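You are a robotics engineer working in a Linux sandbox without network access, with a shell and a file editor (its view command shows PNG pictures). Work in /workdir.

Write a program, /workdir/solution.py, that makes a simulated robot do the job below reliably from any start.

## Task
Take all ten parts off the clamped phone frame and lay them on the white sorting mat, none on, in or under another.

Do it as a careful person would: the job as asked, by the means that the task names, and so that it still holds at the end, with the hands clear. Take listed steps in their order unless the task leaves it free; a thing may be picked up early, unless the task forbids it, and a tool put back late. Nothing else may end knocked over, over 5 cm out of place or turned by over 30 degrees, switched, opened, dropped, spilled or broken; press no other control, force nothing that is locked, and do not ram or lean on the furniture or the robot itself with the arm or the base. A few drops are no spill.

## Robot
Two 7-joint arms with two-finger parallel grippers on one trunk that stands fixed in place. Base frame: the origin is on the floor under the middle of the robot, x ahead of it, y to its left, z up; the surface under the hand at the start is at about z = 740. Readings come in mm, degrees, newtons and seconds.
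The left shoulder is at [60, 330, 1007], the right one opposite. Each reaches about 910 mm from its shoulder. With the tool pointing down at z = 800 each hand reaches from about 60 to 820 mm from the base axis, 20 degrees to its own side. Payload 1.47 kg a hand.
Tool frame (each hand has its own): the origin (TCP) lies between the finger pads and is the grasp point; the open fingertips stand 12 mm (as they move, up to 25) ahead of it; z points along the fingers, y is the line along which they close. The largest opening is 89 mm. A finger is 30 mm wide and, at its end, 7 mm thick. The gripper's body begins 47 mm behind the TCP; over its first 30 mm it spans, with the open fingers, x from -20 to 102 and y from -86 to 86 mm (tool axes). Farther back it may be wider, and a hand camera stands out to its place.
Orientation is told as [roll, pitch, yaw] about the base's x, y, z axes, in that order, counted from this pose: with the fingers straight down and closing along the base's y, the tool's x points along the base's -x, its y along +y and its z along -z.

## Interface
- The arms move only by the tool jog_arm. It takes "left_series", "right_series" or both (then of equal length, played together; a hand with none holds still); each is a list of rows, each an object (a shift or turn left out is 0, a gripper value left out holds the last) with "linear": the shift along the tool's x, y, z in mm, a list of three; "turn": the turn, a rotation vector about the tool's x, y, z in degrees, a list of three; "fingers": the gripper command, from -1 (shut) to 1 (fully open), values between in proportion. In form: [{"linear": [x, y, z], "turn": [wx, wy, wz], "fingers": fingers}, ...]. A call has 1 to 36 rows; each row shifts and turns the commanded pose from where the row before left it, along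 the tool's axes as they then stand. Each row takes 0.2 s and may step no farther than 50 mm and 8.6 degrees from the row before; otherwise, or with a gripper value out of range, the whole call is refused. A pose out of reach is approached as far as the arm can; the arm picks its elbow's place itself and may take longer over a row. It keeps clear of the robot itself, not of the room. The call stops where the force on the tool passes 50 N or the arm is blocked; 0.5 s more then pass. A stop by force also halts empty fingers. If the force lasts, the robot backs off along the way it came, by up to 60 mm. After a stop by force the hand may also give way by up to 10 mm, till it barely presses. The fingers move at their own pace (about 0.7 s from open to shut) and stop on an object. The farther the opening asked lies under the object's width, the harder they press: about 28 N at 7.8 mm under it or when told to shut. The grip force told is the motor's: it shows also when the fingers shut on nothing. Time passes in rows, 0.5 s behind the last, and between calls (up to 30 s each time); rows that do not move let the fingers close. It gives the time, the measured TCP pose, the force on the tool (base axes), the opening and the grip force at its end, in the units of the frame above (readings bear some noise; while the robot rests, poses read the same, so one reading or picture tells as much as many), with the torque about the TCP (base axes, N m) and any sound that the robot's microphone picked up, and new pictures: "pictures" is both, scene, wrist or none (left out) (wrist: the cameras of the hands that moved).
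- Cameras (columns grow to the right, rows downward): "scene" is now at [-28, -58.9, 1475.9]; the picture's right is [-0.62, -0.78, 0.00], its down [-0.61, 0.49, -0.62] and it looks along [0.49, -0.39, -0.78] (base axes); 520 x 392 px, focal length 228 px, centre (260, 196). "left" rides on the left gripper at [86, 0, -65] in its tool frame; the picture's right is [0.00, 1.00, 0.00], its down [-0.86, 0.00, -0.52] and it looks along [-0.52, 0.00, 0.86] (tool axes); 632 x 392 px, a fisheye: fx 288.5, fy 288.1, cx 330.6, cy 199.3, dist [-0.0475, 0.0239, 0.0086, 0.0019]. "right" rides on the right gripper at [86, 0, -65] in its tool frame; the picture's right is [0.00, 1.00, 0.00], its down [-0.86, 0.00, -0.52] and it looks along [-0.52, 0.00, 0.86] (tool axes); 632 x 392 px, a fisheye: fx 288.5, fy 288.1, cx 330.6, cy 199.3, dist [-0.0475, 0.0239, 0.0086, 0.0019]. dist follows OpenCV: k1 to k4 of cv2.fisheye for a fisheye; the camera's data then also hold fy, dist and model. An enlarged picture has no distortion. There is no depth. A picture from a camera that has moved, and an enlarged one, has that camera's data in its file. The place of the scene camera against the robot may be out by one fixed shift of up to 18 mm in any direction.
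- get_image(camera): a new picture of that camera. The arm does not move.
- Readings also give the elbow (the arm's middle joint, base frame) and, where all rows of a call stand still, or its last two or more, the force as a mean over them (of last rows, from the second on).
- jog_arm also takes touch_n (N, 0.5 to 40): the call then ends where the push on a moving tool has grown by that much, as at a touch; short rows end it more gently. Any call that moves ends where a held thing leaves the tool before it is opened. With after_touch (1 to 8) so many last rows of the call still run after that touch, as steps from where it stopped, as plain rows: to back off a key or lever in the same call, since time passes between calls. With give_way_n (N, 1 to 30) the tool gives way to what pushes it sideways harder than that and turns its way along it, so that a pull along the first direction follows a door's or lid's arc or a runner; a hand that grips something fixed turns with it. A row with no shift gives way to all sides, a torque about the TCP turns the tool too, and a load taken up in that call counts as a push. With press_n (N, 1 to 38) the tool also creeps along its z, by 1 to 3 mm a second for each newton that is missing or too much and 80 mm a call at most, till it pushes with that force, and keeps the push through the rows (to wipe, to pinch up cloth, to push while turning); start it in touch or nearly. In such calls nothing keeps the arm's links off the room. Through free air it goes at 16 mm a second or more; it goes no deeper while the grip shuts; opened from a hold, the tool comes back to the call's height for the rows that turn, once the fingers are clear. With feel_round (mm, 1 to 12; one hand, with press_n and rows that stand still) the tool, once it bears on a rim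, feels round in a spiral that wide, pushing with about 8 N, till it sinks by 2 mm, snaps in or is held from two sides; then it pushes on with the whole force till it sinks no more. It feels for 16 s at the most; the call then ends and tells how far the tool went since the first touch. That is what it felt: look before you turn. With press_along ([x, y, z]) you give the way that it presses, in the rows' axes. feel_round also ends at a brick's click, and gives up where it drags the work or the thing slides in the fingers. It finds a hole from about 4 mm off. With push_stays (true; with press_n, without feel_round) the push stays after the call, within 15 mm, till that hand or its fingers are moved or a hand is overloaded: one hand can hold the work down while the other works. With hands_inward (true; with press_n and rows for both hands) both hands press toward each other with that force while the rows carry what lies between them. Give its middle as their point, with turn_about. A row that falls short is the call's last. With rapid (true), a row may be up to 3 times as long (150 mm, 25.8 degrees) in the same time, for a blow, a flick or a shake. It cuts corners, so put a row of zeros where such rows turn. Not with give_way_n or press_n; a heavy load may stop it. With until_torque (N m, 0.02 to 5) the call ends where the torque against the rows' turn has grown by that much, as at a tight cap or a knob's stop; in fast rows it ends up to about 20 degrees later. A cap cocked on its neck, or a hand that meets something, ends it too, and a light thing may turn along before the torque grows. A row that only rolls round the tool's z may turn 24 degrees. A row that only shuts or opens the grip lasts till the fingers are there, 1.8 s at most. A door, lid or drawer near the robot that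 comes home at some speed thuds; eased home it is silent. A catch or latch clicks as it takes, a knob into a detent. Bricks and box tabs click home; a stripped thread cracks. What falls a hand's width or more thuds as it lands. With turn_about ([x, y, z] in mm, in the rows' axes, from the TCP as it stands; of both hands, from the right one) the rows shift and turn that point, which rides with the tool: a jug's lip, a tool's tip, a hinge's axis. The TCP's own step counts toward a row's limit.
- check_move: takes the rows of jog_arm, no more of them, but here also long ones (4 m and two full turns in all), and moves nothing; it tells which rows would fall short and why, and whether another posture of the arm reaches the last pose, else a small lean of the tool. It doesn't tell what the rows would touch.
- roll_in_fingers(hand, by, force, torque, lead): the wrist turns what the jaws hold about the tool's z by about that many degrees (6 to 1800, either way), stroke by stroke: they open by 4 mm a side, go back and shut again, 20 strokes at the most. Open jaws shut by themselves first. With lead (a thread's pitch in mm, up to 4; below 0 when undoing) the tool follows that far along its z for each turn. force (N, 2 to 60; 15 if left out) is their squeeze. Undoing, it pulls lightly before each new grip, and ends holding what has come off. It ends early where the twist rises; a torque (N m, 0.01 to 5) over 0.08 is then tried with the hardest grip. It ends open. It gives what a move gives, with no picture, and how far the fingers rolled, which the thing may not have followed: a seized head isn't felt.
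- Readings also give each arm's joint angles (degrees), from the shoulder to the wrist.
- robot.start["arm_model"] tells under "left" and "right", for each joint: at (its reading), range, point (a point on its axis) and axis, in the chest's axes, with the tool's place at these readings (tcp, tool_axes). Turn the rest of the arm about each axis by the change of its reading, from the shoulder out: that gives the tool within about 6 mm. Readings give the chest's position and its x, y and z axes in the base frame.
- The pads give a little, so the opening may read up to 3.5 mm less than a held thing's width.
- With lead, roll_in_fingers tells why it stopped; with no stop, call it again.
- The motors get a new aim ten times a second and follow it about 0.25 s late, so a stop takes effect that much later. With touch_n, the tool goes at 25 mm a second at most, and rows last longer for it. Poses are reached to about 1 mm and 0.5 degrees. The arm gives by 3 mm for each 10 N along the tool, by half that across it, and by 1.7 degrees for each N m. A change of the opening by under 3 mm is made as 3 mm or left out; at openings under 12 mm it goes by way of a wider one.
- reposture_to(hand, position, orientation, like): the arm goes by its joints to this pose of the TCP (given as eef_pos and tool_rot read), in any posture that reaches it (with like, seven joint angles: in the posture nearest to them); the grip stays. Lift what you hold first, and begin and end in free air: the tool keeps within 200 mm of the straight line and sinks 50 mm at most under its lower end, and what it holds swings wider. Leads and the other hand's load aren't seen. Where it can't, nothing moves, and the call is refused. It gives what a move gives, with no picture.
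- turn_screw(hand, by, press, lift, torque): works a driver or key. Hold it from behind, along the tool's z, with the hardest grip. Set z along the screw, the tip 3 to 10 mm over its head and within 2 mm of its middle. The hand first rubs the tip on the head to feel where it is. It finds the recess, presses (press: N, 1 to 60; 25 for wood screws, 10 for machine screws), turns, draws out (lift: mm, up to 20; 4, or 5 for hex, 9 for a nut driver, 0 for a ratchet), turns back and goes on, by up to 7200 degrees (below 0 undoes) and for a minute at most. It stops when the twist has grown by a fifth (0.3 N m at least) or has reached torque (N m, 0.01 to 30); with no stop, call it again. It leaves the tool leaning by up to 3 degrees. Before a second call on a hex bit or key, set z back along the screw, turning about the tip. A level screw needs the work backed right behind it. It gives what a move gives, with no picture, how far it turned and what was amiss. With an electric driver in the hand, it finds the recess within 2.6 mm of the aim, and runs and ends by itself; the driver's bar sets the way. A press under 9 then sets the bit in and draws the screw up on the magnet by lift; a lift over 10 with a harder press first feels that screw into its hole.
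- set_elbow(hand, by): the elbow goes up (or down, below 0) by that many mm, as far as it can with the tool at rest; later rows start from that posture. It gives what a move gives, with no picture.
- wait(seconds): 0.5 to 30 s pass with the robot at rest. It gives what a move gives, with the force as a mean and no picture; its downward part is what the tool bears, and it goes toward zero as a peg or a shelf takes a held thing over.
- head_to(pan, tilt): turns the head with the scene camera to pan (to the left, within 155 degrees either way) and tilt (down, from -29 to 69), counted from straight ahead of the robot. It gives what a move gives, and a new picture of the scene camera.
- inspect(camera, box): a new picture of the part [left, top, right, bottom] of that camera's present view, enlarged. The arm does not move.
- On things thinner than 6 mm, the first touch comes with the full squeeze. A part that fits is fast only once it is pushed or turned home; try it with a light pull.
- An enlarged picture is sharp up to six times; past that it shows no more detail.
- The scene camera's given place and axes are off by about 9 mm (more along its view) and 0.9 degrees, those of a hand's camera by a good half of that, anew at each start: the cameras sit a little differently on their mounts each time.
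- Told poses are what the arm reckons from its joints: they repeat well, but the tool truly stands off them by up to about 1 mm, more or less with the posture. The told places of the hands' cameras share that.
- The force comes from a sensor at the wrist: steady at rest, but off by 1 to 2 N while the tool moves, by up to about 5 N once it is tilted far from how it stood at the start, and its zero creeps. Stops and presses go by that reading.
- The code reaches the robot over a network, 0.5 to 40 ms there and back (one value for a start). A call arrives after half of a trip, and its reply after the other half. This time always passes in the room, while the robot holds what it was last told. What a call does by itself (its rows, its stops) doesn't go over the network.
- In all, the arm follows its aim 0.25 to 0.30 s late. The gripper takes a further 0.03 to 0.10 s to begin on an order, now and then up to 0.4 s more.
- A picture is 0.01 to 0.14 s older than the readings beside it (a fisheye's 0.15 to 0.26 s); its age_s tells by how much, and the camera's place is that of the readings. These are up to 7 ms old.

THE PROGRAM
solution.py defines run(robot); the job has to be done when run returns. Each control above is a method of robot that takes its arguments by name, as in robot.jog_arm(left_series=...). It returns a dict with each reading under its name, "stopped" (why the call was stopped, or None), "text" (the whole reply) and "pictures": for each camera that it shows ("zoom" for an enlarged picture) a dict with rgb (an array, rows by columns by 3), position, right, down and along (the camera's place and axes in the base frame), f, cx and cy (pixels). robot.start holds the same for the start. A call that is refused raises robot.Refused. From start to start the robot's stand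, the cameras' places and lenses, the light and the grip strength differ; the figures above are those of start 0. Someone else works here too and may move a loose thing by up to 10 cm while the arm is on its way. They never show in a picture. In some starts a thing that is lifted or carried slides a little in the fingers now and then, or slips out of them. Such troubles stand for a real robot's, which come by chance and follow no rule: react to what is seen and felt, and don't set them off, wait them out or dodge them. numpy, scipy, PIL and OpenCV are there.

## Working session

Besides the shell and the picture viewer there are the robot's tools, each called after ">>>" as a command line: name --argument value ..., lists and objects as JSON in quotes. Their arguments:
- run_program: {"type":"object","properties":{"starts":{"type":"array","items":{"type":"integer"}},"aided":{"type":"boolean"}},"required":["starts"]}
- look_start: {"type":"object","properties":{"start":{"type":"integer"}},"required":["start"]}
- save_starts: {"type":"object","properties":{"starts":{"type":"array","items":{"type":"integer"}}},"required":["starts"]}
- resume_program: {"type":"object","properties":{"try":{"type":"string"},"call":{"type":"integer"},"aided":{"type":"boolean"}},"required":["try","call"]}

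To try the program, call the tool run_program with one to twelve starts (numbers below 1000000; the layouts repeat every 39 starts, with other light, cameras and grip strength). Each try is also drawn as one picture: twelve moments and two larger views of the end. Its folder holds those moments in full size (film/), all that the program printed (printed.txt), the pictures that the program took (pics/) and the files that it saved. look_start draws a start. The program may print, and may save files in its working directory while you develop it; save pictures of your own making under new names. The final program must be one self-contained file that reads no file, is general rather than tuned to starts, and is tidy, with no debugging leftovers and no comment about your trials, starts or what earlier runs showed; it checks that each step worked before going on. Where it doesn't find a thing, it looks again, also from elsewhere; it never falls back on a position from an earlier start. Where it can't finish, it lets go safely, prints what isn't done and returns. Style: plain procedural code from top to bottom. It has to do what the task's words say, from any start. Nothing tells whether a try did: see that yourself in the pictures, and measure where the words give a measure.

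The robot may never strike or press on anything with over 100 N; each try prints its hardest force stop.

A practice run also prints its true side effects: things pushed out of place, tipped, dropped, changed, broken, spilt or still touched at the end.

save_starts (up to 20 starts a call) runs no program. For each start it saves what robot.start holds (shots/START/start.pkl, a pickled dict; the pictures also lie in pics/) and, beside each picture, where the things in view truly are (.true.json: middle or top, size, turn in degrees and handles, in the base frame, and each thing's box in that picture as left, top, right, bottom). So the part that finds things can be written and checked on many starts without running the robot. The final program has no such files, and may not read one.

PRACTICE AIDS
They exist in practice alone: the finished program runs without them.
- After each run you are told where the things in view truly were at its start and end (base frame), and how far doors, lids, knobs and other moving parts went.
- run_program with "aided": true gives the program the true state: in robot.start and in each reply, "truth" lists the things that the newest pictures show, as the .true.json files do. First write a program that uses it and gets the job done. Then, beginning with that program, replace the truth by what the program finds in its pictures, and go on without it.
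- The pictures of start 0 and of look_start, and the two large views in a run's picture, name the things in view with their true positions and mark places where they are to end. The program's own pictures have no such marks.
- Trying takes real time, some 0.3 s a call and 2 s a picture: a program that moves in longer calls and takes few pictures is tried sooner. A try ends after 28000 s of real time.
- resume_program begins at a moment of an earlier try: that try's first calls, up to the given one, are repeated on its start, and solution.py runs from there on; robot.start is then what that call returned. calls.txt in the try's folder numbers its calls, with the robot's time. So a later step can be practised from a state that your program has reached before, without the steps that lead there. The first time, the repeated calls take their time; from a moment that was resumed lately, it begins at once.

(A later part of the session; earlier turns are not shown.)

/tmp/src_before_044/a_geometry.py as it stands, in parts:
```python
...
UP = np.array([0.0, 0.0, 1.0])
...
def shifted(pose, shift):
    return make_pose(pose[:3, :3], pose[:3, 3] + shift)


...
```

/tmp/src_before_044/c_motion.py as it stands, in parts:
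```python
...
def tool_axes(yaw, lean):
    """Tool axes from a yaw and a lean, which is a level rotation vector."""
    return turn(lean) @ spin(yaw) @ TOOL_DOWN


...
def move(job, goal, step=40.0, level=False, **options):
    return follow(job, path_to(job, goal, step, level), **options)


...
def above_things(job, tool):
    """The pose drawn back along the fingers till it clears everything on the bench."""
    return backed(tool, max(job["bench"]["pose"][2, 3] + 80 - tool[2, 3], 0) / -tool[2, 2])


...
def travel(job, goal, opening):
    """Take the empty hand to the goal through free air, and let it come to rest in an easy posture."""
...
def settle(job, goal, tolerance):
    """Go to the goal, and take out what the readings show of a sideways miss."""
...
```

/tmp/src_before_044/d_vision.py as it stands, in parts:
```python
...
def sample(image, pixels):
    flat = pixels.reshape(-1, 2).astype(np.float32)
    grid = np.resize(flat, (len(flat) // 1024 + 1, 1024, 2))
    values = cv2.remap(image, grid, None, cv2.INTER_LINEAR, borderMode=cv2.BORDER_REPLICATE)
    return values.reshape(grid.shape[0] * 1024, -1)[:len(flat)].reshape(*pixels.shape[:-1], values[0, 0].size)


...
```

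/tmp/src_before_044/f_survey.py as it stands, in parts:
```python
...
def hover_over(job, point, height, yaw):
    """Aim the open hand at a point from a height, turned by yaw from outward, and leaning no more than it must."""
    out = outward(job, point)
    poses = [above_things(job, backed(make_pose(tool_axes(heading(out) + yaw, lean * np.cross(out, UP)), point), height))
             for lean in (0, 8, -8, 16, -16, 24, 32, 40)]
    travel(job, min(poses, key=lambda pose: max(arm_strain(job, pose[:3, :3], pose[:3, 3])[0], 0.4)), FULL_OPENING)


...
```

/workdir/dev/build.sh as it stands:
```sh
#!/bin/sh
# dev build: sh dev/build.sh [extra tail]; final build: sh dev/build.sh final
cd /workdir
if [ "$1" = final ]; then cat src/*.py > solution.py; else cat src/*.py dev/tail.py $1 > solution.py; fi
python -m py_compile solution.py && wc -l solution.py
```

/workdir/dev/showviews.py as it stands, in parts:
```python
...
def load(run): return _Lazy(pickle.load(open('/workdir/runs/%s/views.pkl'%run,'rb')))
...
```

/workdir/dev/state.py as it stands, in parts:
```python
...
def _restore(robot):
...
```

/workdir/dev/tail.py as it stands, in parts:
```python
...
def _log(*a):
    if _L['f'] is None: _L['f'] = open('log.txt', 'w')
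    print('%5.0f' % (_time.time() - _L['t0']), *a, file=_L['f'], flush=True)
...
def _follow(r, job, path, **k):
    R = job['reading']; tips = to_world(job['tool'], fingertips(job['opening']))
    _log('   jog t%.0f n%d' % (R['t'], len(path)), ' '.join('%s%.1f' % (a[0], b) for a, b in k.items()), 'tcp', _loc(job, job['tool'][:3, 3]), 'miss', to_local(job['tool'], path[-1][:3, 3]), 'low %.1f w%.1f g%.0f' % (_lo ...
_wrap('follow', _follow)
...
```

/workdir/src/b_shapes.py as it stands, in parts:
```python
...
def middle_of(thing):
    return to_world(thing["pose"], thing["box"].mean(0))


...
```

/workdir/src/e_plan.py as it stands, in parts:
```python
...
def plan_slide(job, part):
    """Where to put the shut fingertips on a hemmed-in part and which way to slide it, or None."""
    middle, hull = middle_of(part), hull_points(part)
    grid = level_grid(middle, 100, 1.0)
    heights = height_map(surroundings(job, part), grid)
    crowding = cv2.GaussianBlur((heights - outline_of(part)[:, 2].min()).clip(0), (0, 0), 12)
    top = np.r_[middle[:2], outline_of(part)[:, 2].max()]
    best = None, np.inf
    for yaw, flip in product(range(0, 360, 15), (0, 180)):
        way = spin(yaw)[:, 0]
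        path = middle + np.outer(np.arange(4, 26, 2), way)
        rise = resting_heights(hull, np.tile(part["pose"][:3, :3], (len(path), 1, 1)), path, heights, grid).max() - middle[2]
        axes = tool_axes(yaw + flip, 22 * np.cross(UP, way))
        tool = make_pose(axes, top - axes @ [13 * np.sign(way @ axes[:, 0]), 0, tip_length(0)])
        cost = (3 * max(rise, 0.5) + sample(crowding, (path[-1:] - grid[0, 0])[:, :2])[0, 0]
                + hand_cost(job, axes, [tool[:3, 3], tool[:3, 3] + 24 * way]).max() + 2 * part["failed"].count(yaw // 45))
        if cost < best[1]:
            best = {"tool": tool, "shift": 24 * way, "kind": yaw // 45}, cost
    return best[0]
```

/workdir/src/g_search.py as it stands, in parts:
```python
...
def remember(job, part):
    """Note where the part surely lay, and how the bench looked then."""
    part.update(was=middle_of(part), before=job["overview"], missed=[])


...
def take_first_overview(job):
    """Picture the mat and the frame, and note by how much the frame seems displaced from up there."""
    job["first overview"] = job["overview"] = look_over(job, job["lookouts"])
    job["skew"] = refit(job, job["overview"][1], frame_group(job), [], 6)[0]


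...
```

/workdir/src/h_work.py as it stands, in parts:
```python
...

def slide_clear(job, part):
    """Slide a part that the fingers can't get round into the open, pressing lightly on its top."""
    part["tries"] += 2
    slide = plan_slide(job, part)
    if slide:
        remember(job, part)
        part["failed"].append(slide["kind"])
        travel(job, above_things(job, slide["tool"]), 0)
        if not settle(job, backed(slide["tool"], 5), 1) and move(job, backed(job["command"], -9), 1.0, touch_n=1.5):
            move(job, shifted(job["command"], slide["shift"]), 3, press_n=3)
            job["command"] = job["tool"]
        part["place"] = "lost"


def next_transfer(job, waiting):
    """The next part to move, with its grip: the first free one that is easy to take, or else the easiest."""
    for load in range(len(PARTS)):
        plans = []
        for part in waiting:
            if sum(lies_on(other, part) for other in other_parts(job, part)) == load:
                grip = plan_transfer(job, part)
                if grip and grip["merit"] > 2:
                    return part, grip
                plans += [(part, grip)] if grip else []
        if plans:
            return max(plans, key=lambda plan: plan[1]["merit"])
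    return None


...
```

```bash
cd /workdir && cat dev/env.py | head -20; python - <<'E'
import sys,glob,pickle,numpy as np
sys.path.insert(0,'dev')
for r in sorted(glob.glob('runs/035_*'))+sorted(glob.glob('runs/049_*')):
    try: V=pickle.load(open(r+'/views.pkl','rb'))
    except Exception as e: print(r,e); continue
    j=V[-1]['job']; sh=j['shoulder']
    d=sorted(int(np.linalg.norm((p['pose'][:3,3]-sh)[:2])) for p in j['parts'])
    print(r[5:], 'frame',j['frame']['pose'][:2,3].round(), 'mat',j['mat']['pose'][:2,3].round(), int(np.linalg.norm((j['mat']['pose'][:3,3]-sh)[:2])), d)
E
```

```text
import glob,pickle,sys,time,json,cv2,numpy as np
np.set_printoptions(precision=2,suppress=True,linewidth=170)
for f in sorted(glob.glob('/workdir/src/*.py')): exec(compile(open(f).read(),f,'exec'))
def rgb(view): return np.clip(np.exp(view['shades'])-30,0,255).astype('u1')[...,::-1].copy()
def overlay(view,mount,things,scale=2,others=(),colour=(255,0,255),im=None):
    if im is None: im=cv2.resize(rgb(view),None,fx=scale,fy=scale,interpolation=cv2.INTER_CUBIC)
    for t in things:
        p,_=edge_samples(t['blocks'],0.5)
        p=to_world(t['pose'],p); k=~hidden(list(things)+list(others),(view['camera']@mount)[:3,3],p)
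        for q in (project(view,mount,p[k])+0.5)*scale-0.5:
            x,y=int(round(q[0])),int(round(q[1]))
            if 0<=x<im.shape[1] and 0<=y<im.shape[0]: im[y,x]=colour
    return im
def truth(s): return {t['name']:t for f in glob.glob('/workdir/shots/%d/pics/*.true.json'%s) for t in json.load(open(f))['things']}
def sheet(ims,n,path):
    h=max(i.shape[0] for i in ims); w=max(i.shape[1] for i in ims)
    ims=[cv2.copyMakeBorder(i,0,h-i.shape[0],0,w-i.shape[1],0) for i in ims]
    while len(ims)%n: ims.append(np.zeros_like(ims[0]))
    cv2.imwrite(path,np.vstack([np.hstack(ims[i:i+n]) for i in range(0,len(ims),n)]))
035_start50 frame [620. -15.] mat [ 813. -245.] 758 [618, 650, 681, 693, 714, 737, 749, 755, 757, 787]
035_start51 frame [655.  19.] mat [ 858. -201.] 808 [699, 712, 756, 775, 783, 785, 805, 805, 808, 830]
035_start52 frame [584.  18.] mat [ 787. -201.] 738 [630, 656, 672, 677, 695, 714, 717, 724, 756, 777]
035_start53 frame [655.  93.] mat [ 859. -128.] 823 [692, 742, 746, 754, 781, 783, 803, 831, 836, 837]
035_start54 frame [ 479. -300.] mat [ 464. -598.] 485 [394, 442, 477, 492, 504, 507, 522, 557, 567, 586]
035_start55 frame [585.  90.] mat [ 787. -130.] 754 [620, 650, 677, 700, 710, 728, 736, 762, 787, 797]
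035_start56 frame [619.  53.] mat [ 822. -165.] 779 [647, 684, 697, 711, 720, 754, 775, 782, 787, 812]
035_start57 frame [ 526. -250.] mat [ 515. -549.] 504 [408, 453, 477, 508, 510, 531, 536, 584, 586, 596]
035_start58 frame [583. 159.] mat [787. -60.] 775 [681, 697, 742, 748, 754, 761, 771, 786, 799, 811]
035_start60 frame [620. -15.] mat [ 822. -236.] 767 [632, 669, 680, 688, 715, 750, 753, 753, 755, 789]
035_start61 frame [656.  21.] mat [ 858. -201.] 808 [683, 713, 754, 775, 785, 786, 799, 804, 832, 837]
035_start62 frame [582.  19.] mat [ 787. -201.] 738 [632, 660, 681, 681, 707, 715, 732, 754, 754, 785]
049_start20 frame [ 428. -251.] mat [ 413. -549.] 415 [333, 352, 373, 382, 406, 422, 437, 446, 497, 515]
049_start41 frame [654.  20.] mat [ 858. -201.] 808 [699, 712, 757, 775, 784, 785, 802, 808, 827, 843]
049_start60 frame [620. -16.] mat [ 823. -236.] 768 [649, 684, 693, 709, 717, 751, 754, 758, 774, 782]
049_start61 frame [655.  21.] mat [ 858. -201.] 808 [704, 712, 757, 774, 782, 784, 805, 808, 831, 889]
049_start64 frame [ 477. -300.] mat [ 464. -601.] 486 [395, 444, 481, 493, 506, 508, 524, 561, 571, 588]
049_start65 frame [585.  91.] mat [ 788. -131.] 754 [622, 658, 665, 683, 709, 715, 731, 758, 782, 791]
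049_start66 frame [621.  55.] mat [ 823. -165.] 780 [640, 684, 696, 712, 758, 769, 783, 783, 784, 793]
049_start9 frame [584. 160.] mat [788. -59.] 776 [654, 691, 700, 739, 747, 751, 768, 787, 789, 808]
```

```bash
cd /workdir && r=runs/049_start61; grep -n "PLAN\|FIT\|SLIDE\|False\|locate\|STATE" $r/log.txt | cut -c1-150 | sed -n 1,40p; grep -n "fit small camera 1" $r/log.txt | cut -c1-60,100-130 | tail -8
```

```text
59:   96 PLAN loudspeaker seat m6.0 ov4.0 slack3.0 bears1 w17.0 (0, 0, 8) y [ 1. -0.  0.] tcp [-62.    15.24  53.74] spot [ 267.12 -110.75    0.  ]
95:  122   STATE loud:mat ribb:seat ante:seat batt:seat main:seat char:seat vibr:seat larg:seat smal:seat earp:seat
96:  124 PLAN ribbon connector seat m4.4 ov3.1 slack3.0 bears1 w11.0 (0, 1, -22) y [ 0. -1.  0.] tcp [-51.74  -7.    54.77] spot [322.96 -64.94   0.1 
132:  155   STATE loud:mat ribb:mat ante:seat batt:seat main:seat char:seat vibr:seat larg:seat smal:seat earp:seat
133:  156 PLAN antenna cover seat m5.4 ov4.3 slack3.0 bears1 w26.0 (0, 1, -22) y [ 0. -1.  0.] tcp [37.68 17.   54.55] spot [267.47 -56.74   0.  ]
169:  184   STATE loud:mat ribb:mat ante:mat batt:seat main:seat char:seat vibr:seat larg:seat smal:seat earp:seat
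170:  185 PLAN battery seat m3.6 ov3.2 slack3.0 bears1 w62.0 (0, 1, -40) y [ 0. -1.  0.] tcp [-18.01  -0.    49.51] spot [252.17  15.35   0.  ]
207:  212   STATE loud:mat ribb:mat ante:mat batt:mat main:seat char:seat vibr:seat larg:seat smal:seat earp:seat
208:  214 PLAN main board seat m2.5 ov4.2 slack0.6 bears1 w34.0 (0, 0, 0) y [ 1. -0.  0.] tcp [36.   -2.5  46.32] spot [211.42 -88.56   0.46]
229:  235   carry main board False
248:  266   FIT main board score 0.32 merit 0.25+0.12 at [220.8 -87.7   1.7] up [-0.01  0.    1.  ] yaw 1 v 24
249:  266   locate main board True
255:  266   STATE loud:mat ribb:mat ante:mat batt:mat main:mat char:seat vibr:seat larg:seat smal:seat earp:seat
256:  269 PLAN vibration motor seat m3.3 ov3.9 slack1.2 bears1 w10.0 (0, 0, 22) y [ 1. -0.  0.] tcp [-62.   -22.52  50.54] spot [ 363.24 -113.88    0.
296:  300   STATE loud:mat ribb:mat ante:mat batt:mat main:mat char:seat vibr:mat larg:seat smal:seat earp:seat
297:  302 PLAN large camera seat m5.0 ov3.9 slack3.0 bears1 w13.0 (0, 0, 30) y [ 1. -0.  0.] tcp [67.   21.99 53.36] spot [363.83 -73.77   0.  ]
335:  329   STATE loud:mat ribb:mat ante:mat batt:mat main:mat char:seat vibr:mat larg:mat smal:seat earp:seat
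336:  333 PLAN small camera seat m3.6 ov4.6 slack1.2 bears0 w9.0 (0, 1, -40) y [ 0. -1.  0.] tcp [ 63.52 -21.    51.21] spot [ 394.9  -121.97    0.  ]
373:  364   STATE loud:mat ribb:mat ante:mat batt:mat main:mat char:seat vibr:mat larg:mat smal:mat earp:seat
374:  366 PLAN earpiece seat m4.8 ov5.0 slack3.0 bears0 w13.0 (0, 1, -40) y [ 0. -1.  0.] tcp [62.87  0.   51.16] spot [403.64 -74.35   0.  ]
419:  412   FIT small camera score 0.24 merit -0.03+0.11 at [504.4 -93.6 -15.5] up [ 0.1   0.03 -0.99] yaw 1 v 39
426:  425   FIT small camera score 0.15 merit 0.03+0.12 at [400.  -64.8   5. ] up [1.   0.08 0.04] yaw -151 v 42
433:  437   FIT small camera score 0.10 merit -0.03+0.04 at [ 325.4 -196.2    6.3] up [ 0.8   0.47 -0.36] yaw 149 v 45
440:  449   FIT small camera score 0.09 merit -0.05+0.02 at [ 348.1 -207.5    5.6] up [ 0.92  0.2  -0.33] yaw -59 v 48
447:  463   FIT small camera score 0.14 merit -0.02-0.06 at [ 367.9 -116.2    7.8] up [-0.01  0.99 -0.15] yaw 98 v 51
454:  475   FIT small camera score 0.13 merit 0.01-0.06 at [348.1 -73.6   5.3] up [0.14 0.97 0.2 ] yaw -89 v 54
461:  487   FIT small camera score 0.12 merit -0.03-0.06 at [361.6 -64.3  10.4] up [-0.99 -0.12 -0.  ] yaw 7 v 57
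468:  498   FIT small camera score 0.08 merit -0.03-0.06 at [212.4 -56.3   7.3] up [ 0.11  0.97 -0.21] yaw 179 v 60
477:  513   FIT small camera score 0.22 merit -0.02+0.07 at [489.8 -90.4 -15.9] up [-0.12  0.07 -0.99] yaw -178 v 64
484:  523   FIT small camera score 0.10 merit 0.03-0.02 at [390.2 -63.6   4.9] up [ 1.    0.   -0.06] yaw 91 v 67
491:  534   FIT small camera score 0.09 merit 0.02+0.06 at [ 465.3 -200.4    3.9] up [ 0.08  0.99 -0.08] yaw 179 v 70
498:  545   FIT small camera score 0.07 merit -0.00+0.06 at [ 437.6 -200.1    3.8] up [-0.99 -0.01 -0.13] yaw -88 v 73
507:  559   FIT small camera score 0.12 merit -0.03+0.12 at [399.5 -80.8   7.3] up [-0.09 -0.95 -0.3 ] yaw 136 v 77
514:  570   FIT small camera score 0.10 merit 0.04-0.00 at [390.3 -64.2   5.4] up [ 1.    0.03 -0.05] yaw 120 v 80
521:  580   FIT small camera score 0.07 merit -0.01+0.03 at [ 109.3 -195.4    4.2] up [-0.96 -0.02 -0.28] yaw -87 v 83
528:  592   FIT small camera score 0.06 merit -0.01+0.06 at [ 319.3 -197.     6.3] up [-0.29 -0.91 -0.31] yaw -10 v 86
537:  606   FIT small camera score 0.07 merit 0.04-0.06 at [327.3 -30.1   6.8] up [-0.99 -0.09  0.13] yaw 149 v 90
544:  616   FIT small camera score 0.05 merit -0.01-0.04 at [324.   -8.7   6.3] up [-0.28 -0.96 -0.03] yaw 8 v 93
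551:  627   FIT small camera score 0.05 merit 0.03-0.05 at [319.2 -25.7   6.5] up [-1.   -0.01 -0.03] yaw -154 v 96
558:  637   FIT small camera score 0.03 merit 0.05-0.06 at [327.5 -56.1   6.9] up [ 0.96 -0.23  0.19] yaw 58 v 99
204:  212    fit small camera 1 d [ 0.01 -0.02  0.  ] [0. 0.0.14  0.13] s0.66
252:  266    fit small camera 1 d [ 0.02 -0.02  0.  ] [0. 0.0.14  0.13] s0.67
294:  300    fit small camera 1 d [ 0.01 -0.02  0.  ] [0. 0.0.14  0.13] s0.66
333:  329    fit small camera 1 d [ 0.01 -0.02  0.  ] [0. 0.0.14  0.13] s0.67
370:  364    fit small camera 1 d [-0.57  1.27  0.  ] [0.   0.29 -0.14  0.13] s0.63
411:  397    fit small camera 1 d [ 0.05 -0.04  0.  ] [0. 0.0.14  0.13] s0.00
655:  773    refit small camera 1 d [ 3.59 -1.18] 0.0 s0.24
914: 1145    refit small camera 1 d [-2.33 -1.79] 0.0 s0.23
```

```bash
cd /workdir && r=runs/049_start61; sed -n 374,402p $r/log.txt | cut -c1-190; r=runs/042_start61; grep -n "PLAN\|FIT\|SLIDE\|False\|locate" $r/log.txt | cut -c1-170 | sed -n 1,40p
```

```text
  366 PLAN earpiece seat m4.8 ov5.0 slack3.0 bears0 w13.0 (0, 1, -40) y [ 0. -1.  0.] tcp [62.87  0.   51.16] spot [403.64 -74.35   0.  ]
  370    jog t363 n12 o33.0 tcp [38.92  1.63 80.4 ] miss [-0.45  1.62  0.16] low 51.7 w33.5 g0 F [0.1, -0.3, -0.8] q [ 41  54  -5  67 -42  60 105] el 1134 
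  371    view 36
  371    refit frame 3 d [ 1.39 -0.01] -0.0 s0.41
  371   aim_at earpiece True
  372    open 19.0 -> 19.5 grip 0.0 F [0.0, -0.1, -0.8] tcp [37.67  1.5  80.2 ]
  373    jog t367 n4 t6.0 tcp [57.81  0.47 57.2 ] miss [-0.    0.48 -0.11] low 28.1 w19.5 g0 F [0.1, -0.1, -0.6] q [ 40  57  -6  67 -42  58 105] el 1123 
  374    jog t368 n1  tcp [57.81  0.47 57.2 ] miss [ 0.01  0.74 -0.17] low 28.1 w19.5 g0 F [-0.1, -0.1, -0.5] q [ 40  57  -6  67 -42  58 105] el 1123 
  374    jog t369 n1  tcp [57.81  0.47 57.1 ] miss [ 0.07  0.91 -0.29] low 28.0 w19.5 g0 F [0.0, -0.2, -0.7] q [ 40  57  -6  67 -42  58 105] el 1123 
  375    jog t369 n1  tcp [57.65 -1.08 57.3 ] miss [ 0.1  -0.52 -0.11] low 28.2 w19.5 g0 F [0.1, 0.0, -0.7] q [ 40  57  -6  67 -42  57 105] el 1125 
  375    jog t370 n1  tcp [57.52  0.48 57.1 ] miss [ 0.37  0.34 -0.13] low 28.0 w19.5 g0 F [0.0, -0.1, -0.6] q [ 40  57  -6  67 -42  58 105] el 1122 
  376    jog t372 n8 t1.5 tcp [62.9   0.27 51.  ] miss [ 0.02  0.04 -0.26] low 21.9 w19.5 g0 F [0.0, 0.1, -0.9] q [ 39  58  -6  66 -42  57 104] el 1119 
  376   lower_fingers earpiece True
  377    open 10.5 -> 12.9 grip 18.6 F [0.0, -0.1, -0.5] tcp [62.61 -0.15 51.  ]
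  379    jog t375 n5 t3.6 tcp [62.54 -0.08 58.8 ] miss [-0.22 -0.33  0.66] low 29.7 w12.9 g18 F [-0.1, -0.2, -0.8] q [ 40  57  -6  66 -42  58 104] el 1123 
  379   take_hold earpiece True
  380    jog t376 n2  tcp [62.82  0.2  70.3 ] miss [-0.33  0.35  0.06] low 41.2 w12.9 g19 F [0.2, -0.3, -0.7] q [ 40  56  -6  66 -41  58 103] el 1128 
  385    jog t381 n22  tcp [399.13 -76.01  70.3 ] miss [-0.87  1.09 -0.39] low 41.3 w12.9 g18 F [-0.2, -0.3, -0.4] q [-11  68  21  58 -41  20  24] el 1073 
  386    jog t382 n4  tcp [399.39 -77.42  43.2 ] miss [ 0.04 -0.11 -0.23] low 14.1 w12.9 g19 F [-0.2, -0.1, -0.5] q [-10  70  19  56 -41  18  25] el 1057 
  387    jog t384 n5 t2.5 tcp [398.97 -77.7   32.5 ] miss [ 0.23 -0.01  0.32] low 3.4 w12.9 g19 F [-0.3, -0.4, -0.3] q [-10  72  19  55 -41  17  24] el 1050 
  389    jog t386 n6 t2.0 tcp [399.82 -77.43  29.6 ] miss [-2.38 -0.43  2.18] low 0.5 w12.9 g19 F [-0.4, -0.3, 0.3] q [-10  72  19  55 -41  17  24] el 1047 STOP 6 force on the tool changed b
  389   carry earpiece True
  390    open 20.0 -> 19.9 grip 0.1 F [-0.2, -0.3, -0.7] tcp [399.75 -77.36  29.4 ]
  391    jog t388 n6  tcp [ 368.47 -107.73   79.8 ] miss [1.01 0.15 0.59] low 50.7 w19.9 g0 F [-0.3, -0.2, -0.6] q [-12  56  16  77 -44  11  32] el 1130 
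  392    jog t390 n4 o88.9 tcp [250.54 -82.66 182.2 ] miss [ 0.23 -0.18 -0.45] low 164.6 w88.9 g0 F [0.0, -0.5, -1.2] q [-14  42  32  79 -30  43  17] el 1196 
  394    view 37
  395    jog t393 n7 o88.9 tcp [ -7.42 -24.32 218.6 ] miss [-1.36  0.53  0.36] low 204.1 w88.9 g0 F [-0.2, -0.4, -0.3] q [  4  40  41  73 -27  68  14] el 1205 
  396    view 38
  396    fit mat 1 d [-0.76  0.41  0.  ] [ 0.    0.   -0.01] mount [-4.45 -2.1  -3.19] [-0.29 -0.14  0.13] s0.71
59:  109 PLAN loudspeaker seat m6.0 ov4.0 slack3.0 bears1 w17.0 (0, 0, 8) y [1. 0. 0.] tcp [-62.    15.24  53.74] spot [ 266.57 -109.77    0.  ]
89:  140 PLAN ribbon connector seat m4.4 ov3.1 slack3.0 bears1 w11.0 (0, 1, -22) y [ 0. -1.  0.] tcp [-51.74  -7.    54.77] spot [322.15 -64.57   0.1 ]
119:  178 PLAN antenna cover seat m5.4 ov4.3 slack3.0 bears1 w26.0 (0, 1, -22) y [ 0. -1.  0.] tcp [37.68 17.   54.55] spot [266.45 -56.22   0.  ]
153:  212 PLAN battery seat m3.6 ov3.2 slack3.0 bears1 w62.0 (0, 1, -40) y [ 0. -1.  0.] tcp [-18.01  -0.    49.51] spot [251.42  16.1    0.  ]
170:  230   carry battery False
188:  255   FIT battery score 0.54 merit 0.38+0.12 at [205.4  16.4   2.2] up [0.01 0.01 1.  ] yaw 74 v 21
189:  255   locate battery True
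191:  256 PLAN battery loose m4.9 ov5.0 slack3.0 bears0 w62.0 (0, 1, -30) y [ 0.96 -0.28  0.  ] tcp [205.68  17.24  25.96] spot [219.8  16.3   0. ]
224:  284 PLAN main board seat m2.5 ov4.2 slack0.6 bears1 w34.0 (0, 0, 0) y [ 1. -0.  0.] tcp [36.   -2.5  46.32] spot [210.15 -87.38   0.46]
261:  319 PLAN vibration motor seat m3.3 ov3.9 slack1.2 bears1 w10.0 (0, 0, 22) y [ 1. -0.  0.] tcp [-62.   -22.52  50.54] spot [ 362.14 -113.36    0.14]
275:  330   carry vibration motor False
295:  349   FIT vibration motor score 0.38 merit 0.32+0.00 at [-62.5 -27.5  24.8] up [ 0.03 -0.    1.  ] yaw -146 v 33
296:  350   locate vibration motor True
298:  355 PLAN vibration motor loose m3.8 ov2.7 slack3.0 bears1 w10.2 (0, 0, -22) y [ 0.83  0.56 -0.07] tcp [-62.94 -23.21  52.35] spot [ 361.92 -113.17    0.02]
312:  367   carry vibration motor False
332:  386   FIT vibration motor score 0.35 merit 0.32+0.00 at [-61.9 -26.8  25.1] up [-0.05 -0.02  1.  ] yaw -12 v 39
333:  386   locate vibration motor True
335:  392 PLAN vibration motor loose m4.4 ov3.5 slack2.0 bears0 w10.0 (30, 0, 22) y [ 0.95  0.3  -0.06] tcp [-61.52 -22.78  52.09] spot [ 361.98 -113.06    0.  ]
369:  423 PLAN large camera seat m4.9 ov3.9 slack3.0 bears1 w13.0 (0, 0, 30) y [ 1. -0.  0.] tcp [67.   21.99 53.36] spot [362.49 -73.22   0.  ]
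406:  453 PLAN small camera seat m3.6 ov4.6 slack1.2 bears0 w9.0 (0, 1, -40) y [ 0. -1.  0.] tcp [ 63.52 -21.    51.21] spot [ 393.75 -121.21    0.  ]
446:  483 PLAN earpiece seat m4.9 ov5.0 slack3.0 bears0 w13.0 (0, 1, -40) y [ 0. -1.  0.] tcp [62.87  0.   51.16] spot [283.1  -8.3   0. ]
483:  508 PLAN charging board seat m-1.0 ov2.4 slack3.0 bears1 w18.0 (0, 0, 30) y [ 1.   -0.   -0.04] tcp [-60.72   7.48  52.72] spot [363.29 -33.22   3.36]
527:  554   FIT large camera score 0.32 merit 0.28+0.12 at [427.8 -98.3   3.8] up [-0.02  0.    1.  ] yaw -134 v 57
528:  554   locate large camera True
530:  555 PLAN large camera loose m4.9 ov5.0 slack3.0 bears0 w13.0 (0, 1, 40) y [ 0.72 -0.69 -0.  ] tcp [ 425.22 -100.97   30.95] spot [394.42 -65.57   0.  ]
```

```bash
cd /workdir; cat dev/mkstate.py dev/x_go.py; head -c 600 dev/state.py; echo; cat dev/x_far.py; r=runs/049_start61; sed -n 402,419p $r/log.txt | cut -c1-170; awk '$2>392 && $2<398' $r/calls.txt
```

```text
"""python dev/mkstate.py RUN VIEW -> dev/state.py: a _restore(robot) that rebuilds the job as it was at that view"""
import sys,pickle,numpy as np
V=pickle.load(open('/workdir/runs/%s/views.pkl'%sys.argv[1],'rb')); j=V[int(sys.argv[2])]['job']
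S={'things':{k:j[k]['pose'].tolist() for k in ('frame','board','mat','bench','brackets')},'parts':[(p['pose'].tolist(),p['place']) for p in j['parts']],
   'mount':j['mount'].tolist(),'shoulder':j['shoulder'].tolist(),'camera_on_tool':j['camera_on_tool'].tolist(),'lookouts':[np.array(x).tolist() for x in j.get('lookouts',[])]}
open('/workdir/dev/state.py','w').write('''

_S = %r
def _restore(robot):
    r = robot.get_image(camera='right'); r2 = robot.wait(seconds=0.5)
    robot.start = dict(r2, pictures=r['pictures'], arm_model={'right': {'point': [np.array(_S['shoulder']) - r2['chest position']]}})
    job = start_job(robot)
    for k, v in _S['things'].items(): job[k]['pose'] = np.array(v)
    for p, (pose, place) in zip(job['parts'], _S['parts']): p.update(pose=np.array(pose), place=place)
    job.update(mount=np.array(_S['mount']), camera_on_tool=np.array(_S['camera_on_tool']), calibrated=True, lookouts=[np.array(x) for x in _S['lookouts']])
    return job
''' % S)
print([(p['name'][:6],p['place']) for p in j['parts']])


def _run(robot):
    job = _restore(robot)
    take_first_overview(job)
    for part in job["parts"]: remember(job, part)
    sort_parts(job)
    print([p['name'] for p in job['parts'] if p['place'] != 'mat'])


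_S = {'things': {'frame': [[0.7094709728700208, 0.7047346583323875, 0.0, 619.397496379479], [-0.7047346583323874, 0.7094709728700208, 0.0, -15.10207855281269], [0.0, 0.0, 0.9999999999999999, 740.0], [0.0, 0.0, 0.0, 1.0]], 'board': [[-0.7083176660129822, -0.7058938192206541, 0.0, 616.8582976868494], [0.7058938192206542, -0.7083176660129822, 0.0, -17.288016894041142], [0.0, 0.0, 1.0, 740.0], [0.0, 0.0, 0.0, 1.0]], 'mat': [[-0.7091144300569593, -0.7050934158570722, 0.0, 823.0381274852729], [0.7050934158570722, -0.7091144300569593, 0.0, -236.1266066090967], [0.0, 0.0, 1.0, 740.0], [0.0, 0.0, 0.0


# ---- dev: let go of the small parts far off, and tell the program that they slipped on the way
_carry = carry
_FAR = {'vibration motor': (570, -40), 'small camera': (200, 210), 'earpiece': (-230, 60), 'large camera': (330, 200)}
def carry(job, part, grip):
    if part.get('drops') or part['name'] not in _FAR: return _carry(job, part, grip)
    part['drops'] = 1
    goal = grip["spot"] @ grip["hold"]; start = part['pose'] @ grip['hold']
    move(job, shifted(start, 25 * UP), 8)
    over = shifted(goal, 42 * UP); move(job, over, 16, level=True)
    far = to_world(job['frame']['pose'], [*_FAR[part['name']], 0]); shift = (far - over[:3, 3]) * [1, 1, 0]
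    for s in (1, 0.9, 0.8, 0.7, 0.6):
        if arm_strain(job, over[:3, :3], over[:3, 3] + shift * s)[0] < 0.9: break
    move(job, shifted(over, shift * s), 20); move(job, shifted(over, shift * s - 25 * UP), 10)
    set_opening(job, grip['width'] + 12)
    _log('  LET GO', part['name'], _loc(job, job['tool'][:3, 3]))
    move(job, shifted(over, shift * s + 10 * UP), 20); move(job, over, 30)
    return False
  396    fit mat 1 d [-0.76  0.41  0.  ] [ 0.    0.   -0.01] mount [-4.45 -2.1  -3.19] [-0.29 -0.14  0.13] s0.71
  396    refit frame 2 d [-1.35  0.15] -0.0 s0.51
  396    fit loudspeaker 1 d [-0.09  0.    0.  ] [ 0.    0.   -0.13] mount [-4.45 -2.1  -3.19] [-0.29 -0.14  0.13] s0.83
  396    fit ribbon connector 1 d [ 0.02 -0.    0.  ] [0. 0. 0.] mount [-4.45 -2.1  -3.19] [-0.29 -0.14  0.13] s0.77
  396    fit antenna cover 1 d [-0.07  0.02  0.  ] [ 0.    0.   -0.07] mount [-4.45 -2.1  -3.19] [-0.29 -0.14  0.13] s0.93
  396    fit battery 1 d [-0.05  0.08  0.  ] [0.   0.   0.01] mount [-4.45 -2.1  -3.19] [-0.29 -0.14  0.13] s0.87
  396    fit main board 1 d [-0.12  0.03  0.  ] [0.   0.   0.08] mount [-4.45 -2.1  -3.19] [-0.29 -0.14  0.13] s0.66
  397    fit vibration motor 1 d [-0.05  0.03  0.  ] [0. 0. 0.] mount [-4.45 -2.1  -3.19] [-0.29 -0.14  0.13] s0.58
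  397    fit large camera 1 d [ 0.02 -0.02  0.  ] [0.  0.  0.7] mount [-4.45 -2.1  -3.19] [-0.29 -0.14  0.13] s0.72
  397    fit small camera 1 d [ 0.05 -0.04  0.  ] [0. 0. 0.] mount [-4.45 -2.1  -3.19] [-0.29 -0.14  0.13] s0.00
  397    fit earpiece 1 d [-1.29  1.12  0.  ] [0.   0.   1.12] mount [-4.45 -2.1  -3.19] [-0.29 -0.14  0.13] s0.76
  403    jog t401 n18 o88.9 tcp [ 426.33 -125.65   97.1 ] miss [-0.26  0.38 -0.13] low 53.7 w88.9 g0 F [-0.1, -0.5, -0.6] q [ -9  58   9  68 -19  14  97] el 1117 
  405    view 39
  407    jog t405 n13 o88.9 tcp [ 426.47 -125.65   97.2 ] miss [-0.54 -0.33 -0.12] low 77.9 w88.9 g0 F [-0.2, 0.0, -0.7] q [-19  61  24  66 -45  19  26] el 1106 
  409    view 40
  410    jog t409 n13 o88.9 tcp [ 426.05 -125.65   96.8 ] miss [ 0.03 -0.05 -0.23] low 53.5 w88.9 g0 F [-0.2, -0.4, -0.7] q [-24  64  35  64 -59  24 -53] el 1094 
  412    view 41
  412   FIT small camera score 0.24 merit -0.03+0.11 at [504.4 -93.6 -15.5] up [ 0.1   0.03 -0.99] yaw 1 v 39
240 393.1 s jog_arm
241 394.2 s wait
242 394.2 s inspect
```

```bash
cd /workdir && python - <<'E'
import re
p='src/e_plan.py'; s=open(p).read()
s=s.replace('''    """Where to put the shut fingertips on a hemmed-in part and which way to slide it, or None."""''','''    """Where to put the shut fingertips on a hemmed-in or distant part and which way to slide it, or None."""''')
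s=s.replace("for yaw, flip in product(range(0, 360, 15), (0, 180)):\n        way","for yaw, flip, lean in product(range(0, 360, 15), (0, 180), (22, 40, 55)):\n        way")
s=s.replace("axes = tool_axes(yaw + flip, 22 * np.cross(UP, way))","axes = tool_axes(yaw + flip, lean * np.cross(UP, way))")
s=s.replace("""        cost = (3 * max(rise, 0.5) + sample(crowding, (path[-1:] - grid[0, 0])[:, :2])[0, 0]
""","""        cost = (3 * max(rise, 0.5) + sample(crowding, (path[-1:] - grid[0, 0])[:, :2])[0, 0] + 0.1 * lean
""")
open(p,'w').write(s)
p='src/h_work.py'; s=open(p).read()
old=s[s.index("def slide_clear"):s.index("def next_transfer")]
new='''def slide_clear(job, part):
    """Slide a part that the fingers can't get round to where they can, pressing lightly on its top."""
    part["tries"] += 2
    slide = plan_slide(job, part)
    if slide:
        remember(job, part)
        part["failed"].append(slide["kind"])
        over = shifted(slide["tool"], 6 * UP)
        travel(job, above_things(job, over), 0)
        if not settle(job, over, 1) and move(job, shifted(job["command"], -10 * UP), 1.0, touch_n=1.5):
            move(job, shifted(job["command"], slide["shift"]), 3, press_n=3, press_along=(-over[2, :3]).tolist())
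            job["command"] = job["tool"]
        part["place"] = "lost"


'''
s=s.replace(old,new); open(p,'w').write(s)
E
sed -i "s/' '.join('%s%.1f' % (a\[0\], b) for a, b in k.items())/' '.join('%s%.1f' % (a[0], b) for a, b in k.items() if np.isscalar(b))/" dev/tail.py
r=runs/049_start61; awk '$2>355 && $2<364' $r/calls.txt; grep -n "view 3[45]" $r/log.txt; python dev/mkstate.py 049_start61 36; sh dev/build.sh "dev/state.py dev/x_go.py"
```

```text
215 355.9 s jog_arm
216 357.0 s wait
217 357.0 s inspect
218 363.1 s jog_arm
358:  361    view 34
360:  364    view 35
1181: 1477    view 340
1183: 1479    view 341
1198: 1481    view 342
1200: 1483    view 343
1215: 1486    view 344
1217: 1488    view 345
1232: 1491    view 346
1234: 1493    view 347
1249: 1495    view 348
1251: 1497    view 349
1266: 1499    view 350
1268: 1501    view 351
[('loudsp', 'mat'), ('ribbon', 'mat'), ('antenn', 'mat'), ('batter', 'mat'), ('main b', 'mat'), ('chargi', 'seat'), ('vibrat', 'mat'), ('large ', 'mat'), ('small ', 'mat'), ('earpie', 'seat')]
1456 solution.py
```

>>> resume_program --try "049_start61" --call 217 --aided true

```text
start 61: the program ran to its end; ended at 450 s after 62 calls; force stops 0; side effects: none; picture: runs/050_start61/film.png
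truly, at the start (base frame, mm): white sorting mat top [858.0, -202.0, 740.0], turned 135.0 degrees; blue charging board middle [618.0, 69.0, 764.0], turned -45.0 degrees; green main board middle [682.0, -5.0, 764.0], turned -45.0 degrees; large camera module middle [720.0, -11.0, 765.0], turned -45.0 degrees; black pouch battery middle [645.0, 33.0, 764.0], turned -45.0 degrees; orange ribbon connector middle [644.0, 23.0, 768.0], turned -45.0 degrees; loudspeaker module middle [624.0, 76.0, 768.0], turned -45.0 degrees; antenna cover middle [694.0, 7.0, 768.0], turned -45.0 degrees; clamped phone frame middle [657.0, 20.0, 755.0], turned -45.0 degrees; blue work board middle [653.0, 17.0, 743.0], turned -45.0 degrees
truly, at the end (base frame, mm): white sorting mat top [858.0, -202.0, 740.0], turned 135.0 degrees; blue charging board middle [807.0, -95.0, 741.0], turned -45.0 degrees; vibration motor middle [835.0, -315.0, 742.0], turned -90.0 degrees; green main board middle [752.0, -197.0, 741.0], turned -44.0 degrees; earpiece middle [892.0, -314.0, 742.0], turned 0.0 degrees; small camera module middle [853.0, -342.0, 743.0], turned -45.0 degrees; large camera module middle [956.0, -255.0, 744.0], turned -97.0 degrees; black pouch battery middle [847.0, -145.0, 743.0], turned 45.0 degrees; orange ribbon connector middle [842.0, -253.0, 742.0], turned 45.0 degrees; loudspeaker module middle [768.0, -246.0, 742.0], turned -135.0 degrees; antenna cover middle [808.0, -207.0, 742.0], turned 45.0 degrees; clamped phone frame middle [655.0, 19.0, 755.0], turned -45.0 degrees; blue work board middle [653.0, 17.0, 743.0], turned -45.0 degrees
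[]
TRUE 10 seen; off: []
locate:large+ 70s
```

```bash
cd /workdir && tail -3 runs/050_start61/calls.txt; grep -c "  view " runs/050_start61/log.txt; python - <<'E'
import pickle
V=pickle.load(open('/workdir/runs/050_start61/views.pkl','rb')); print(len(V)); print([(p['name'][:5],p['place'],p['pose'][:2,3].round()) for p in V[-1]['job']['parts']])
E
```

```text
277 449.9 s wait
278 449.9 s inspect
279 450.1 s get_image
11
11
[('louds', 'mat', array([ 767., -245.])), ('ribbo', 'mat', array([ 841., -251.])), ('anten', 'mat', array([ 807., -206.])), ('batte', 'mat', array([ 847., -144.])), ('main ', 'mat', array([ 752., -196.])), ('charg', 'mat', array([807., -95.])), ('vibra', 'mat', array([ 835., -313.])), ('large', 'mat', array([ 957., -255.])), ('small', 'mat', array([ 853., -341.])), ('earpi', 'mat', array([ 892., -313.]))]
```

```bash
cd /workdir && python dev/mkstate.py 050_start61 10 && cat > dev/x_slide.py <<'E'


# ---- dev: slide far parts inward with each lean
_NAMES = {'vibration motor': 'motor', 'small camera': 'small camera', 'large camera': 'large camera', 'earpiece': 'earpiece'}
def _true(job, part):
    hover_over(job, middle_of(part), 150, 180)
    T = job['robot'].get_image(camera='right').get('truth') or []
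    T = T['things'] if isinstance(T, dict) else T
    return [(np.array(t['centre']), t['yaw']) for t in T if _NAMES[part['name']] in t['name']]
_product = product
def _run(robot):
    global product
    job = _restore(robot)
    take_first_overview(job)
    P = {p['name']: p for p in job['parts']}
    for name, lean in (('large camera', None), ('earpiece', 55), ('small camera', 40), ('vibration motor', 55)):
        part = P[name]
        product = lambda *a: _product(*a[:2], (lean,)) if lean and len(a) == 3 and a[2] == (22, 40, 55) else _product(*a)
        _log('BEFORE', name, _true(job, part))
        slide_clear(job, part)
        _log('AFTER', name, _true(job, part))
E
sh dev/build.sh "dev/state.py dev/x_slide.py"
```

```text
[('loudsp', 'mat'), ('ribbon', 'mat'), ('antenn', 'mat'), ('batter', 'mat'), ('main b', 'mat'), ('chargi', 'mat'), ('vibrat', 'mat'), ('large ', 'mat'), ('small ', 'mat'), ('earpie', 'mat')]
1469 solution.py
```

>>> resume_program --try "050_start61" --call 278 --aided true

```text
start 61: the program crashed; ended at 467 s after 17 calls; force stops 0; side effects: none; picture: runs/051_start61/film.png
truly, at the start (base frame, mm): white sorting mat top [858.0, -202.0, 740.0], turned 135.0 degrees; blue charging board middle [618.0, 69.0, 764.0], turned -45.0 degrees; green main board middle [682.0, -5.0, 764.0], turned -45.0 degrees; large camera module middle [720.0, -11.0, 765.0], turned -45.0 degrees; black pouch battery middle [645.0, 33.0, 764.0], turned -45.0 degrees; orange ribbon connector middle [644.0, 23.0, 768.0], turned -45.0 degrees; loudspeaker module middle [624.0, 76.0, 768.0], turned -45.0 degrees; antenna cover middle [694.0, 7.0, 768.0], turned -45.0 degrees; clamped phone frame middle [657.0, 20.0, 755.0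], turned -45.0 degrees; blue work board middle [653.0, 17.0, 743.0], turned -45.0 degrees
truly, at the end (base frame, mm): white sorting mat top [858.0, -202.0, 740.0], turned 135.0 degrees; blue charging board middle [807.0, -95.0, 741.0], turned -45.0 degrees; vibration motor middle [835.0, -315.0, 742.0], turned -90.0 degrees; green main board middle [752.0, -197.0, 741.0], turned -44.0 degrees; earpiece middle [892.0, -314.0, 742.0], turned 0.0 degrees; small camera module middle [853.0, -342.0, 743.0], turned -45.0 degrees; large camera module middle [956.0, -255.0, 744.0], turned -97.0 degrees; black pouch battery middle [847.0, -145.0, 743.0], turned 45.0 degrees; orange ribbon connector middle [842.0, -253.0, 742.0], turned 45.0 degrees; loudspeaker module middle [768.0, -246.0, 742.0], turned -135.0 degrees; antenna cover middle [808.0, -207.0, 742.0], turned 45.0 degrees; clamped phone frame middle [655.0, 19.0, 755.0], turned -45.0 degrees; blue work board middle [653.0, 17.0, 743.0], turned -45.0 degrees
slide 12s
Traceback (most recent call last):
  File "solution.py", line 1431, in run
    _run(robot)
    ~~~~^^^^^^^
  File "solution.py", line 1468, in _run
    slide_clear(job, part)
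    ~~~~~~~~~~~^^^^^^^^^^^
  File "solution.py", line 1265, in slide_clear
    slide = plan_slide(job, part)
  File "solution.py", line 1374, in g
    r = f(*a, **k); after(r, *a, **k); return r
  File "solution.py", line 731, in plan_slide
    middle, hull = middle_of(part), hull_points(part)
                                    ~~~~~~~~~~~^^^^^^
  File "solution.py", line 564, in hull_points
    points += product(*(np.linspace(a, b, int((b - a) / 7) + 2) for a, b in zip(low, high)))
              ~~~~~~~^^^^^^^^^^^^^^^^^^^^^^^^^^^^^^^^^^^^^^^^^^^^^^^^^^^^^^^^^^^^^^^^^^^^^^^
  File "solution.py", line 1466, in <lambda>
    product = lambda *a: _product(*a[:2], (lean,)) if lean and len(a) == 3 and a[2] == (22, 40, 55) else _product(*a)
                                                                               ^^^^^^^^^^^^^^^^^^^^
ValueError: operands could not be broadcast together with shapes (2,) (3,)
```

```bash
cd /workdir && sed -i 's/len(a) == 3 and a\[2\] == (22, 40, 55)/len(a) == 3 and isinstance(a[2], tuple)/' dev/x_slide.py && sh dev/build.sh "dev/state.py dev/x_slide.py"
```

```text
1469 solution.py
```

>>> resume_program --try "050_start61" --call 278 --aided true

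```text
start 61: the program ran to its end; ended at 523 s after 52 calls; force stops 0; side effects: none; picture: runs/052_start61/film.png
truly, at the start (base frame, mm): white sorting mat top [858.0, -202.0, 740.0], turned 135.0 degrees; blue charging board middle [618.0, 69.0, 764.0], turned -45.0 degrees; green main board middle [682.0, -5.0, 764.0], turned -45.0 degrees; large camera module middle [720.0, -11.0, 765.0], turned -45.0 degrees; black pouch battery middle [645.0, 33.0, 764.0], turned -45.0 degrees; orange ribbon connector middle [644.0, 23.0, 768.0], turned -45.0 degrees; loudspeaker module middle [624.0, 76.0, 768.0], turned -45.0 degrees; antenna cover middle [694.0, 7.0, 768.0], turned -45.0 degrees; clamped phone frame middle [657.0, 20.0, 755.0], turned -45.0 degrees; blue work board middle [653.0, 17.0, 743.0], turned -45.0 degrees
truly, at the end (base frame, mm): white sorting mat top [858.0, -202.0, 740.0], turned 135.0 degrees; blue charging board middle [807.0, -95.0, 741.0], turned -45.0 degrees; vibration motor middle [817.0, -334.0, 742.0], turned -90.0 degrees; green main board middle [752.0, -197.0, 741.0], turned -44.0 degrees; earpiece middle [867.0, -300.0, 742.0], turned 0.0 degrees; small camera module middle [854.0, -344.0, 743.0], turned -47.0 degrees; large camera module middle [956.0, -255.0, 744.0], turned -97.0 degrees; black pouch battery middle [847.0, -145.0, 743.0], turned 45.0 degrees; orange ribbon connector middle [842.0, -253.0, 742.0], turned 45.0 degrees; loudspeaker module middle [768.0, -246.0, 742.0], turned -135.0 degrees; antenna cover middle [808.0, -207.0, 742.0], turned 45.0 degrees; clamped phone frame middle [655.0, 19.0, 755.0], turned -45.0 degrees; blue work board middle [653.0, 17.0, 743.0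], turned -45.0 degrees
TRUE 10 seen; off: []
slide slide slide slide 47s
```

```bash
cd /workdir && grep "BEFORE\|AFTER\|SLIDE\|t1.5\|p3.0\|t6.0" runs/052_start61/log.txt | cut -c1-200
```

```text
    9 BEFORE large camera [(array([ 956., -255.,  744.]), -97.0)]
    9 SLIDE large camera None
   11 AFTER large camera [(array([ 956., -255.,  744.]), -97.0)]
   13 BEFORE earpiece [(array([ 892., -314.,  742.]), 0.0)]
   13 SLIDE earpiece [-23.22  -6.06   0.  ]
   17    jog t476 n8 t6.0 tcp [390.6  -73.31  34.9 ] miss [ 0.09  0.26 -0.45] low 8.5 w0.0 g20 F [0.0, -0.4, -0.9] q [ 11  70 -12  56 -68  24  98] el 1059 
   18    jog t478 n11 t1.5 tcp [390.81 -73.94  30.  ] miss [-4.13 -0.5   2.57] low 3.6 w0.0 g22 F [-0.2, -0.4, -0.2] q [ 11  70 -12  56 -69  24  99] el 1056 STOP 7 force on the tool changed by as muc
   20    jog t480 n9 p3.0 tcp [368.57 -79.32  29.5 ] miss [-0.23  0.42 -1.21] low 3.2 w0.0 g22 F [1.0, -1.1, 3.0] q [ 15  66 -15  64 -72  22 106] el 1078 
   23 AFTER earpiece [(array([ 867., -300.,  742.]), 0.0)]
   25 BEFORE small camera [(array([ 853., -342.,  743.]), -45.0)]
   25 SLIDE small camera [ -6.36 -23.14   0.  ]
   28    jog t493 n6 t6.0 tcp [ 392.83 -123.67   37.8 ] miss [ 1.28 -0.02 -0.84] low 9.3 w0.0 g22 F [-0.6, -0.1, -0.1] q [-32  72  44  68 -28  21 -31] el 1061 
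   30    jog t496 n11 t1.5 tcp [ 392.69 -123.38   33.7 ] miss [-2.26  0.37  3.28] low 5.2 w0.0 g23 F [-0.4, -0.1, 0.9] q [-32  72  44  68 -28  20 -31] el 1059 STOP 10 force on the tool changed by as m
   32    jog t499 n9 p3.0 tcp [ 386.68 -145.05   27.9 ] miss [ 2.61  0.05 -5.4 ] low -0.5 w0.0 g22 F [1.3, 1.1, 3.2] q [-36  70  44  76 -29  17 -31] el 1070 
   35 AFTER small camera [(array([ 854., -344.,  743.]), -47.0)]
   36 BEFORE vibration motor [(array([ 835., -315.,  742.]), -90.0)]
   36 SLIDE vibration motor [ -0.15 -24.     0.  ]
   40    jog t513 n8 t6.0 tcp [ 362.21 -123.68   34.4 ] miss [ 0.57  0.39 -0.12] low 7.9 w0.0 g23 F [-0.7, -0.5, -0.2] q [-45  84  63  75 -24  19 -62] el 1013 
   41    jog t515 n11 t1.5 tcp [ 362.14 -123.75   29.9 ] miss [-4.03  0.38  3.17] low 3.4 w0.0 g21 F [-0.5, -0.3, 0.3] q [-45  84  62  75 -24  19 -62] el 1011 STOP 7 force on the tool changed by as mu
   43    jog t517 n9 p3.0 tcp [ 362.34 -147.44   29.9 ] miss [-0.18 -0.35 -0.26] low 3.5 w0.0 g22 F [-0.2, 0.8, 2.3] q [-49  84  63  80 -24  18 -63] el 1015 
   46 AFTER vibration motor [(array([ 817., -334.,  742.]), -90.0)]
```

```bash
cd /workdir && sed -i 's/top - axes @ \[13 \* np.sign/top - axes @ [15 * np.sign/' src/e_plan.py && sh dev/build.sh
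```

```text
1437 solution.py
```

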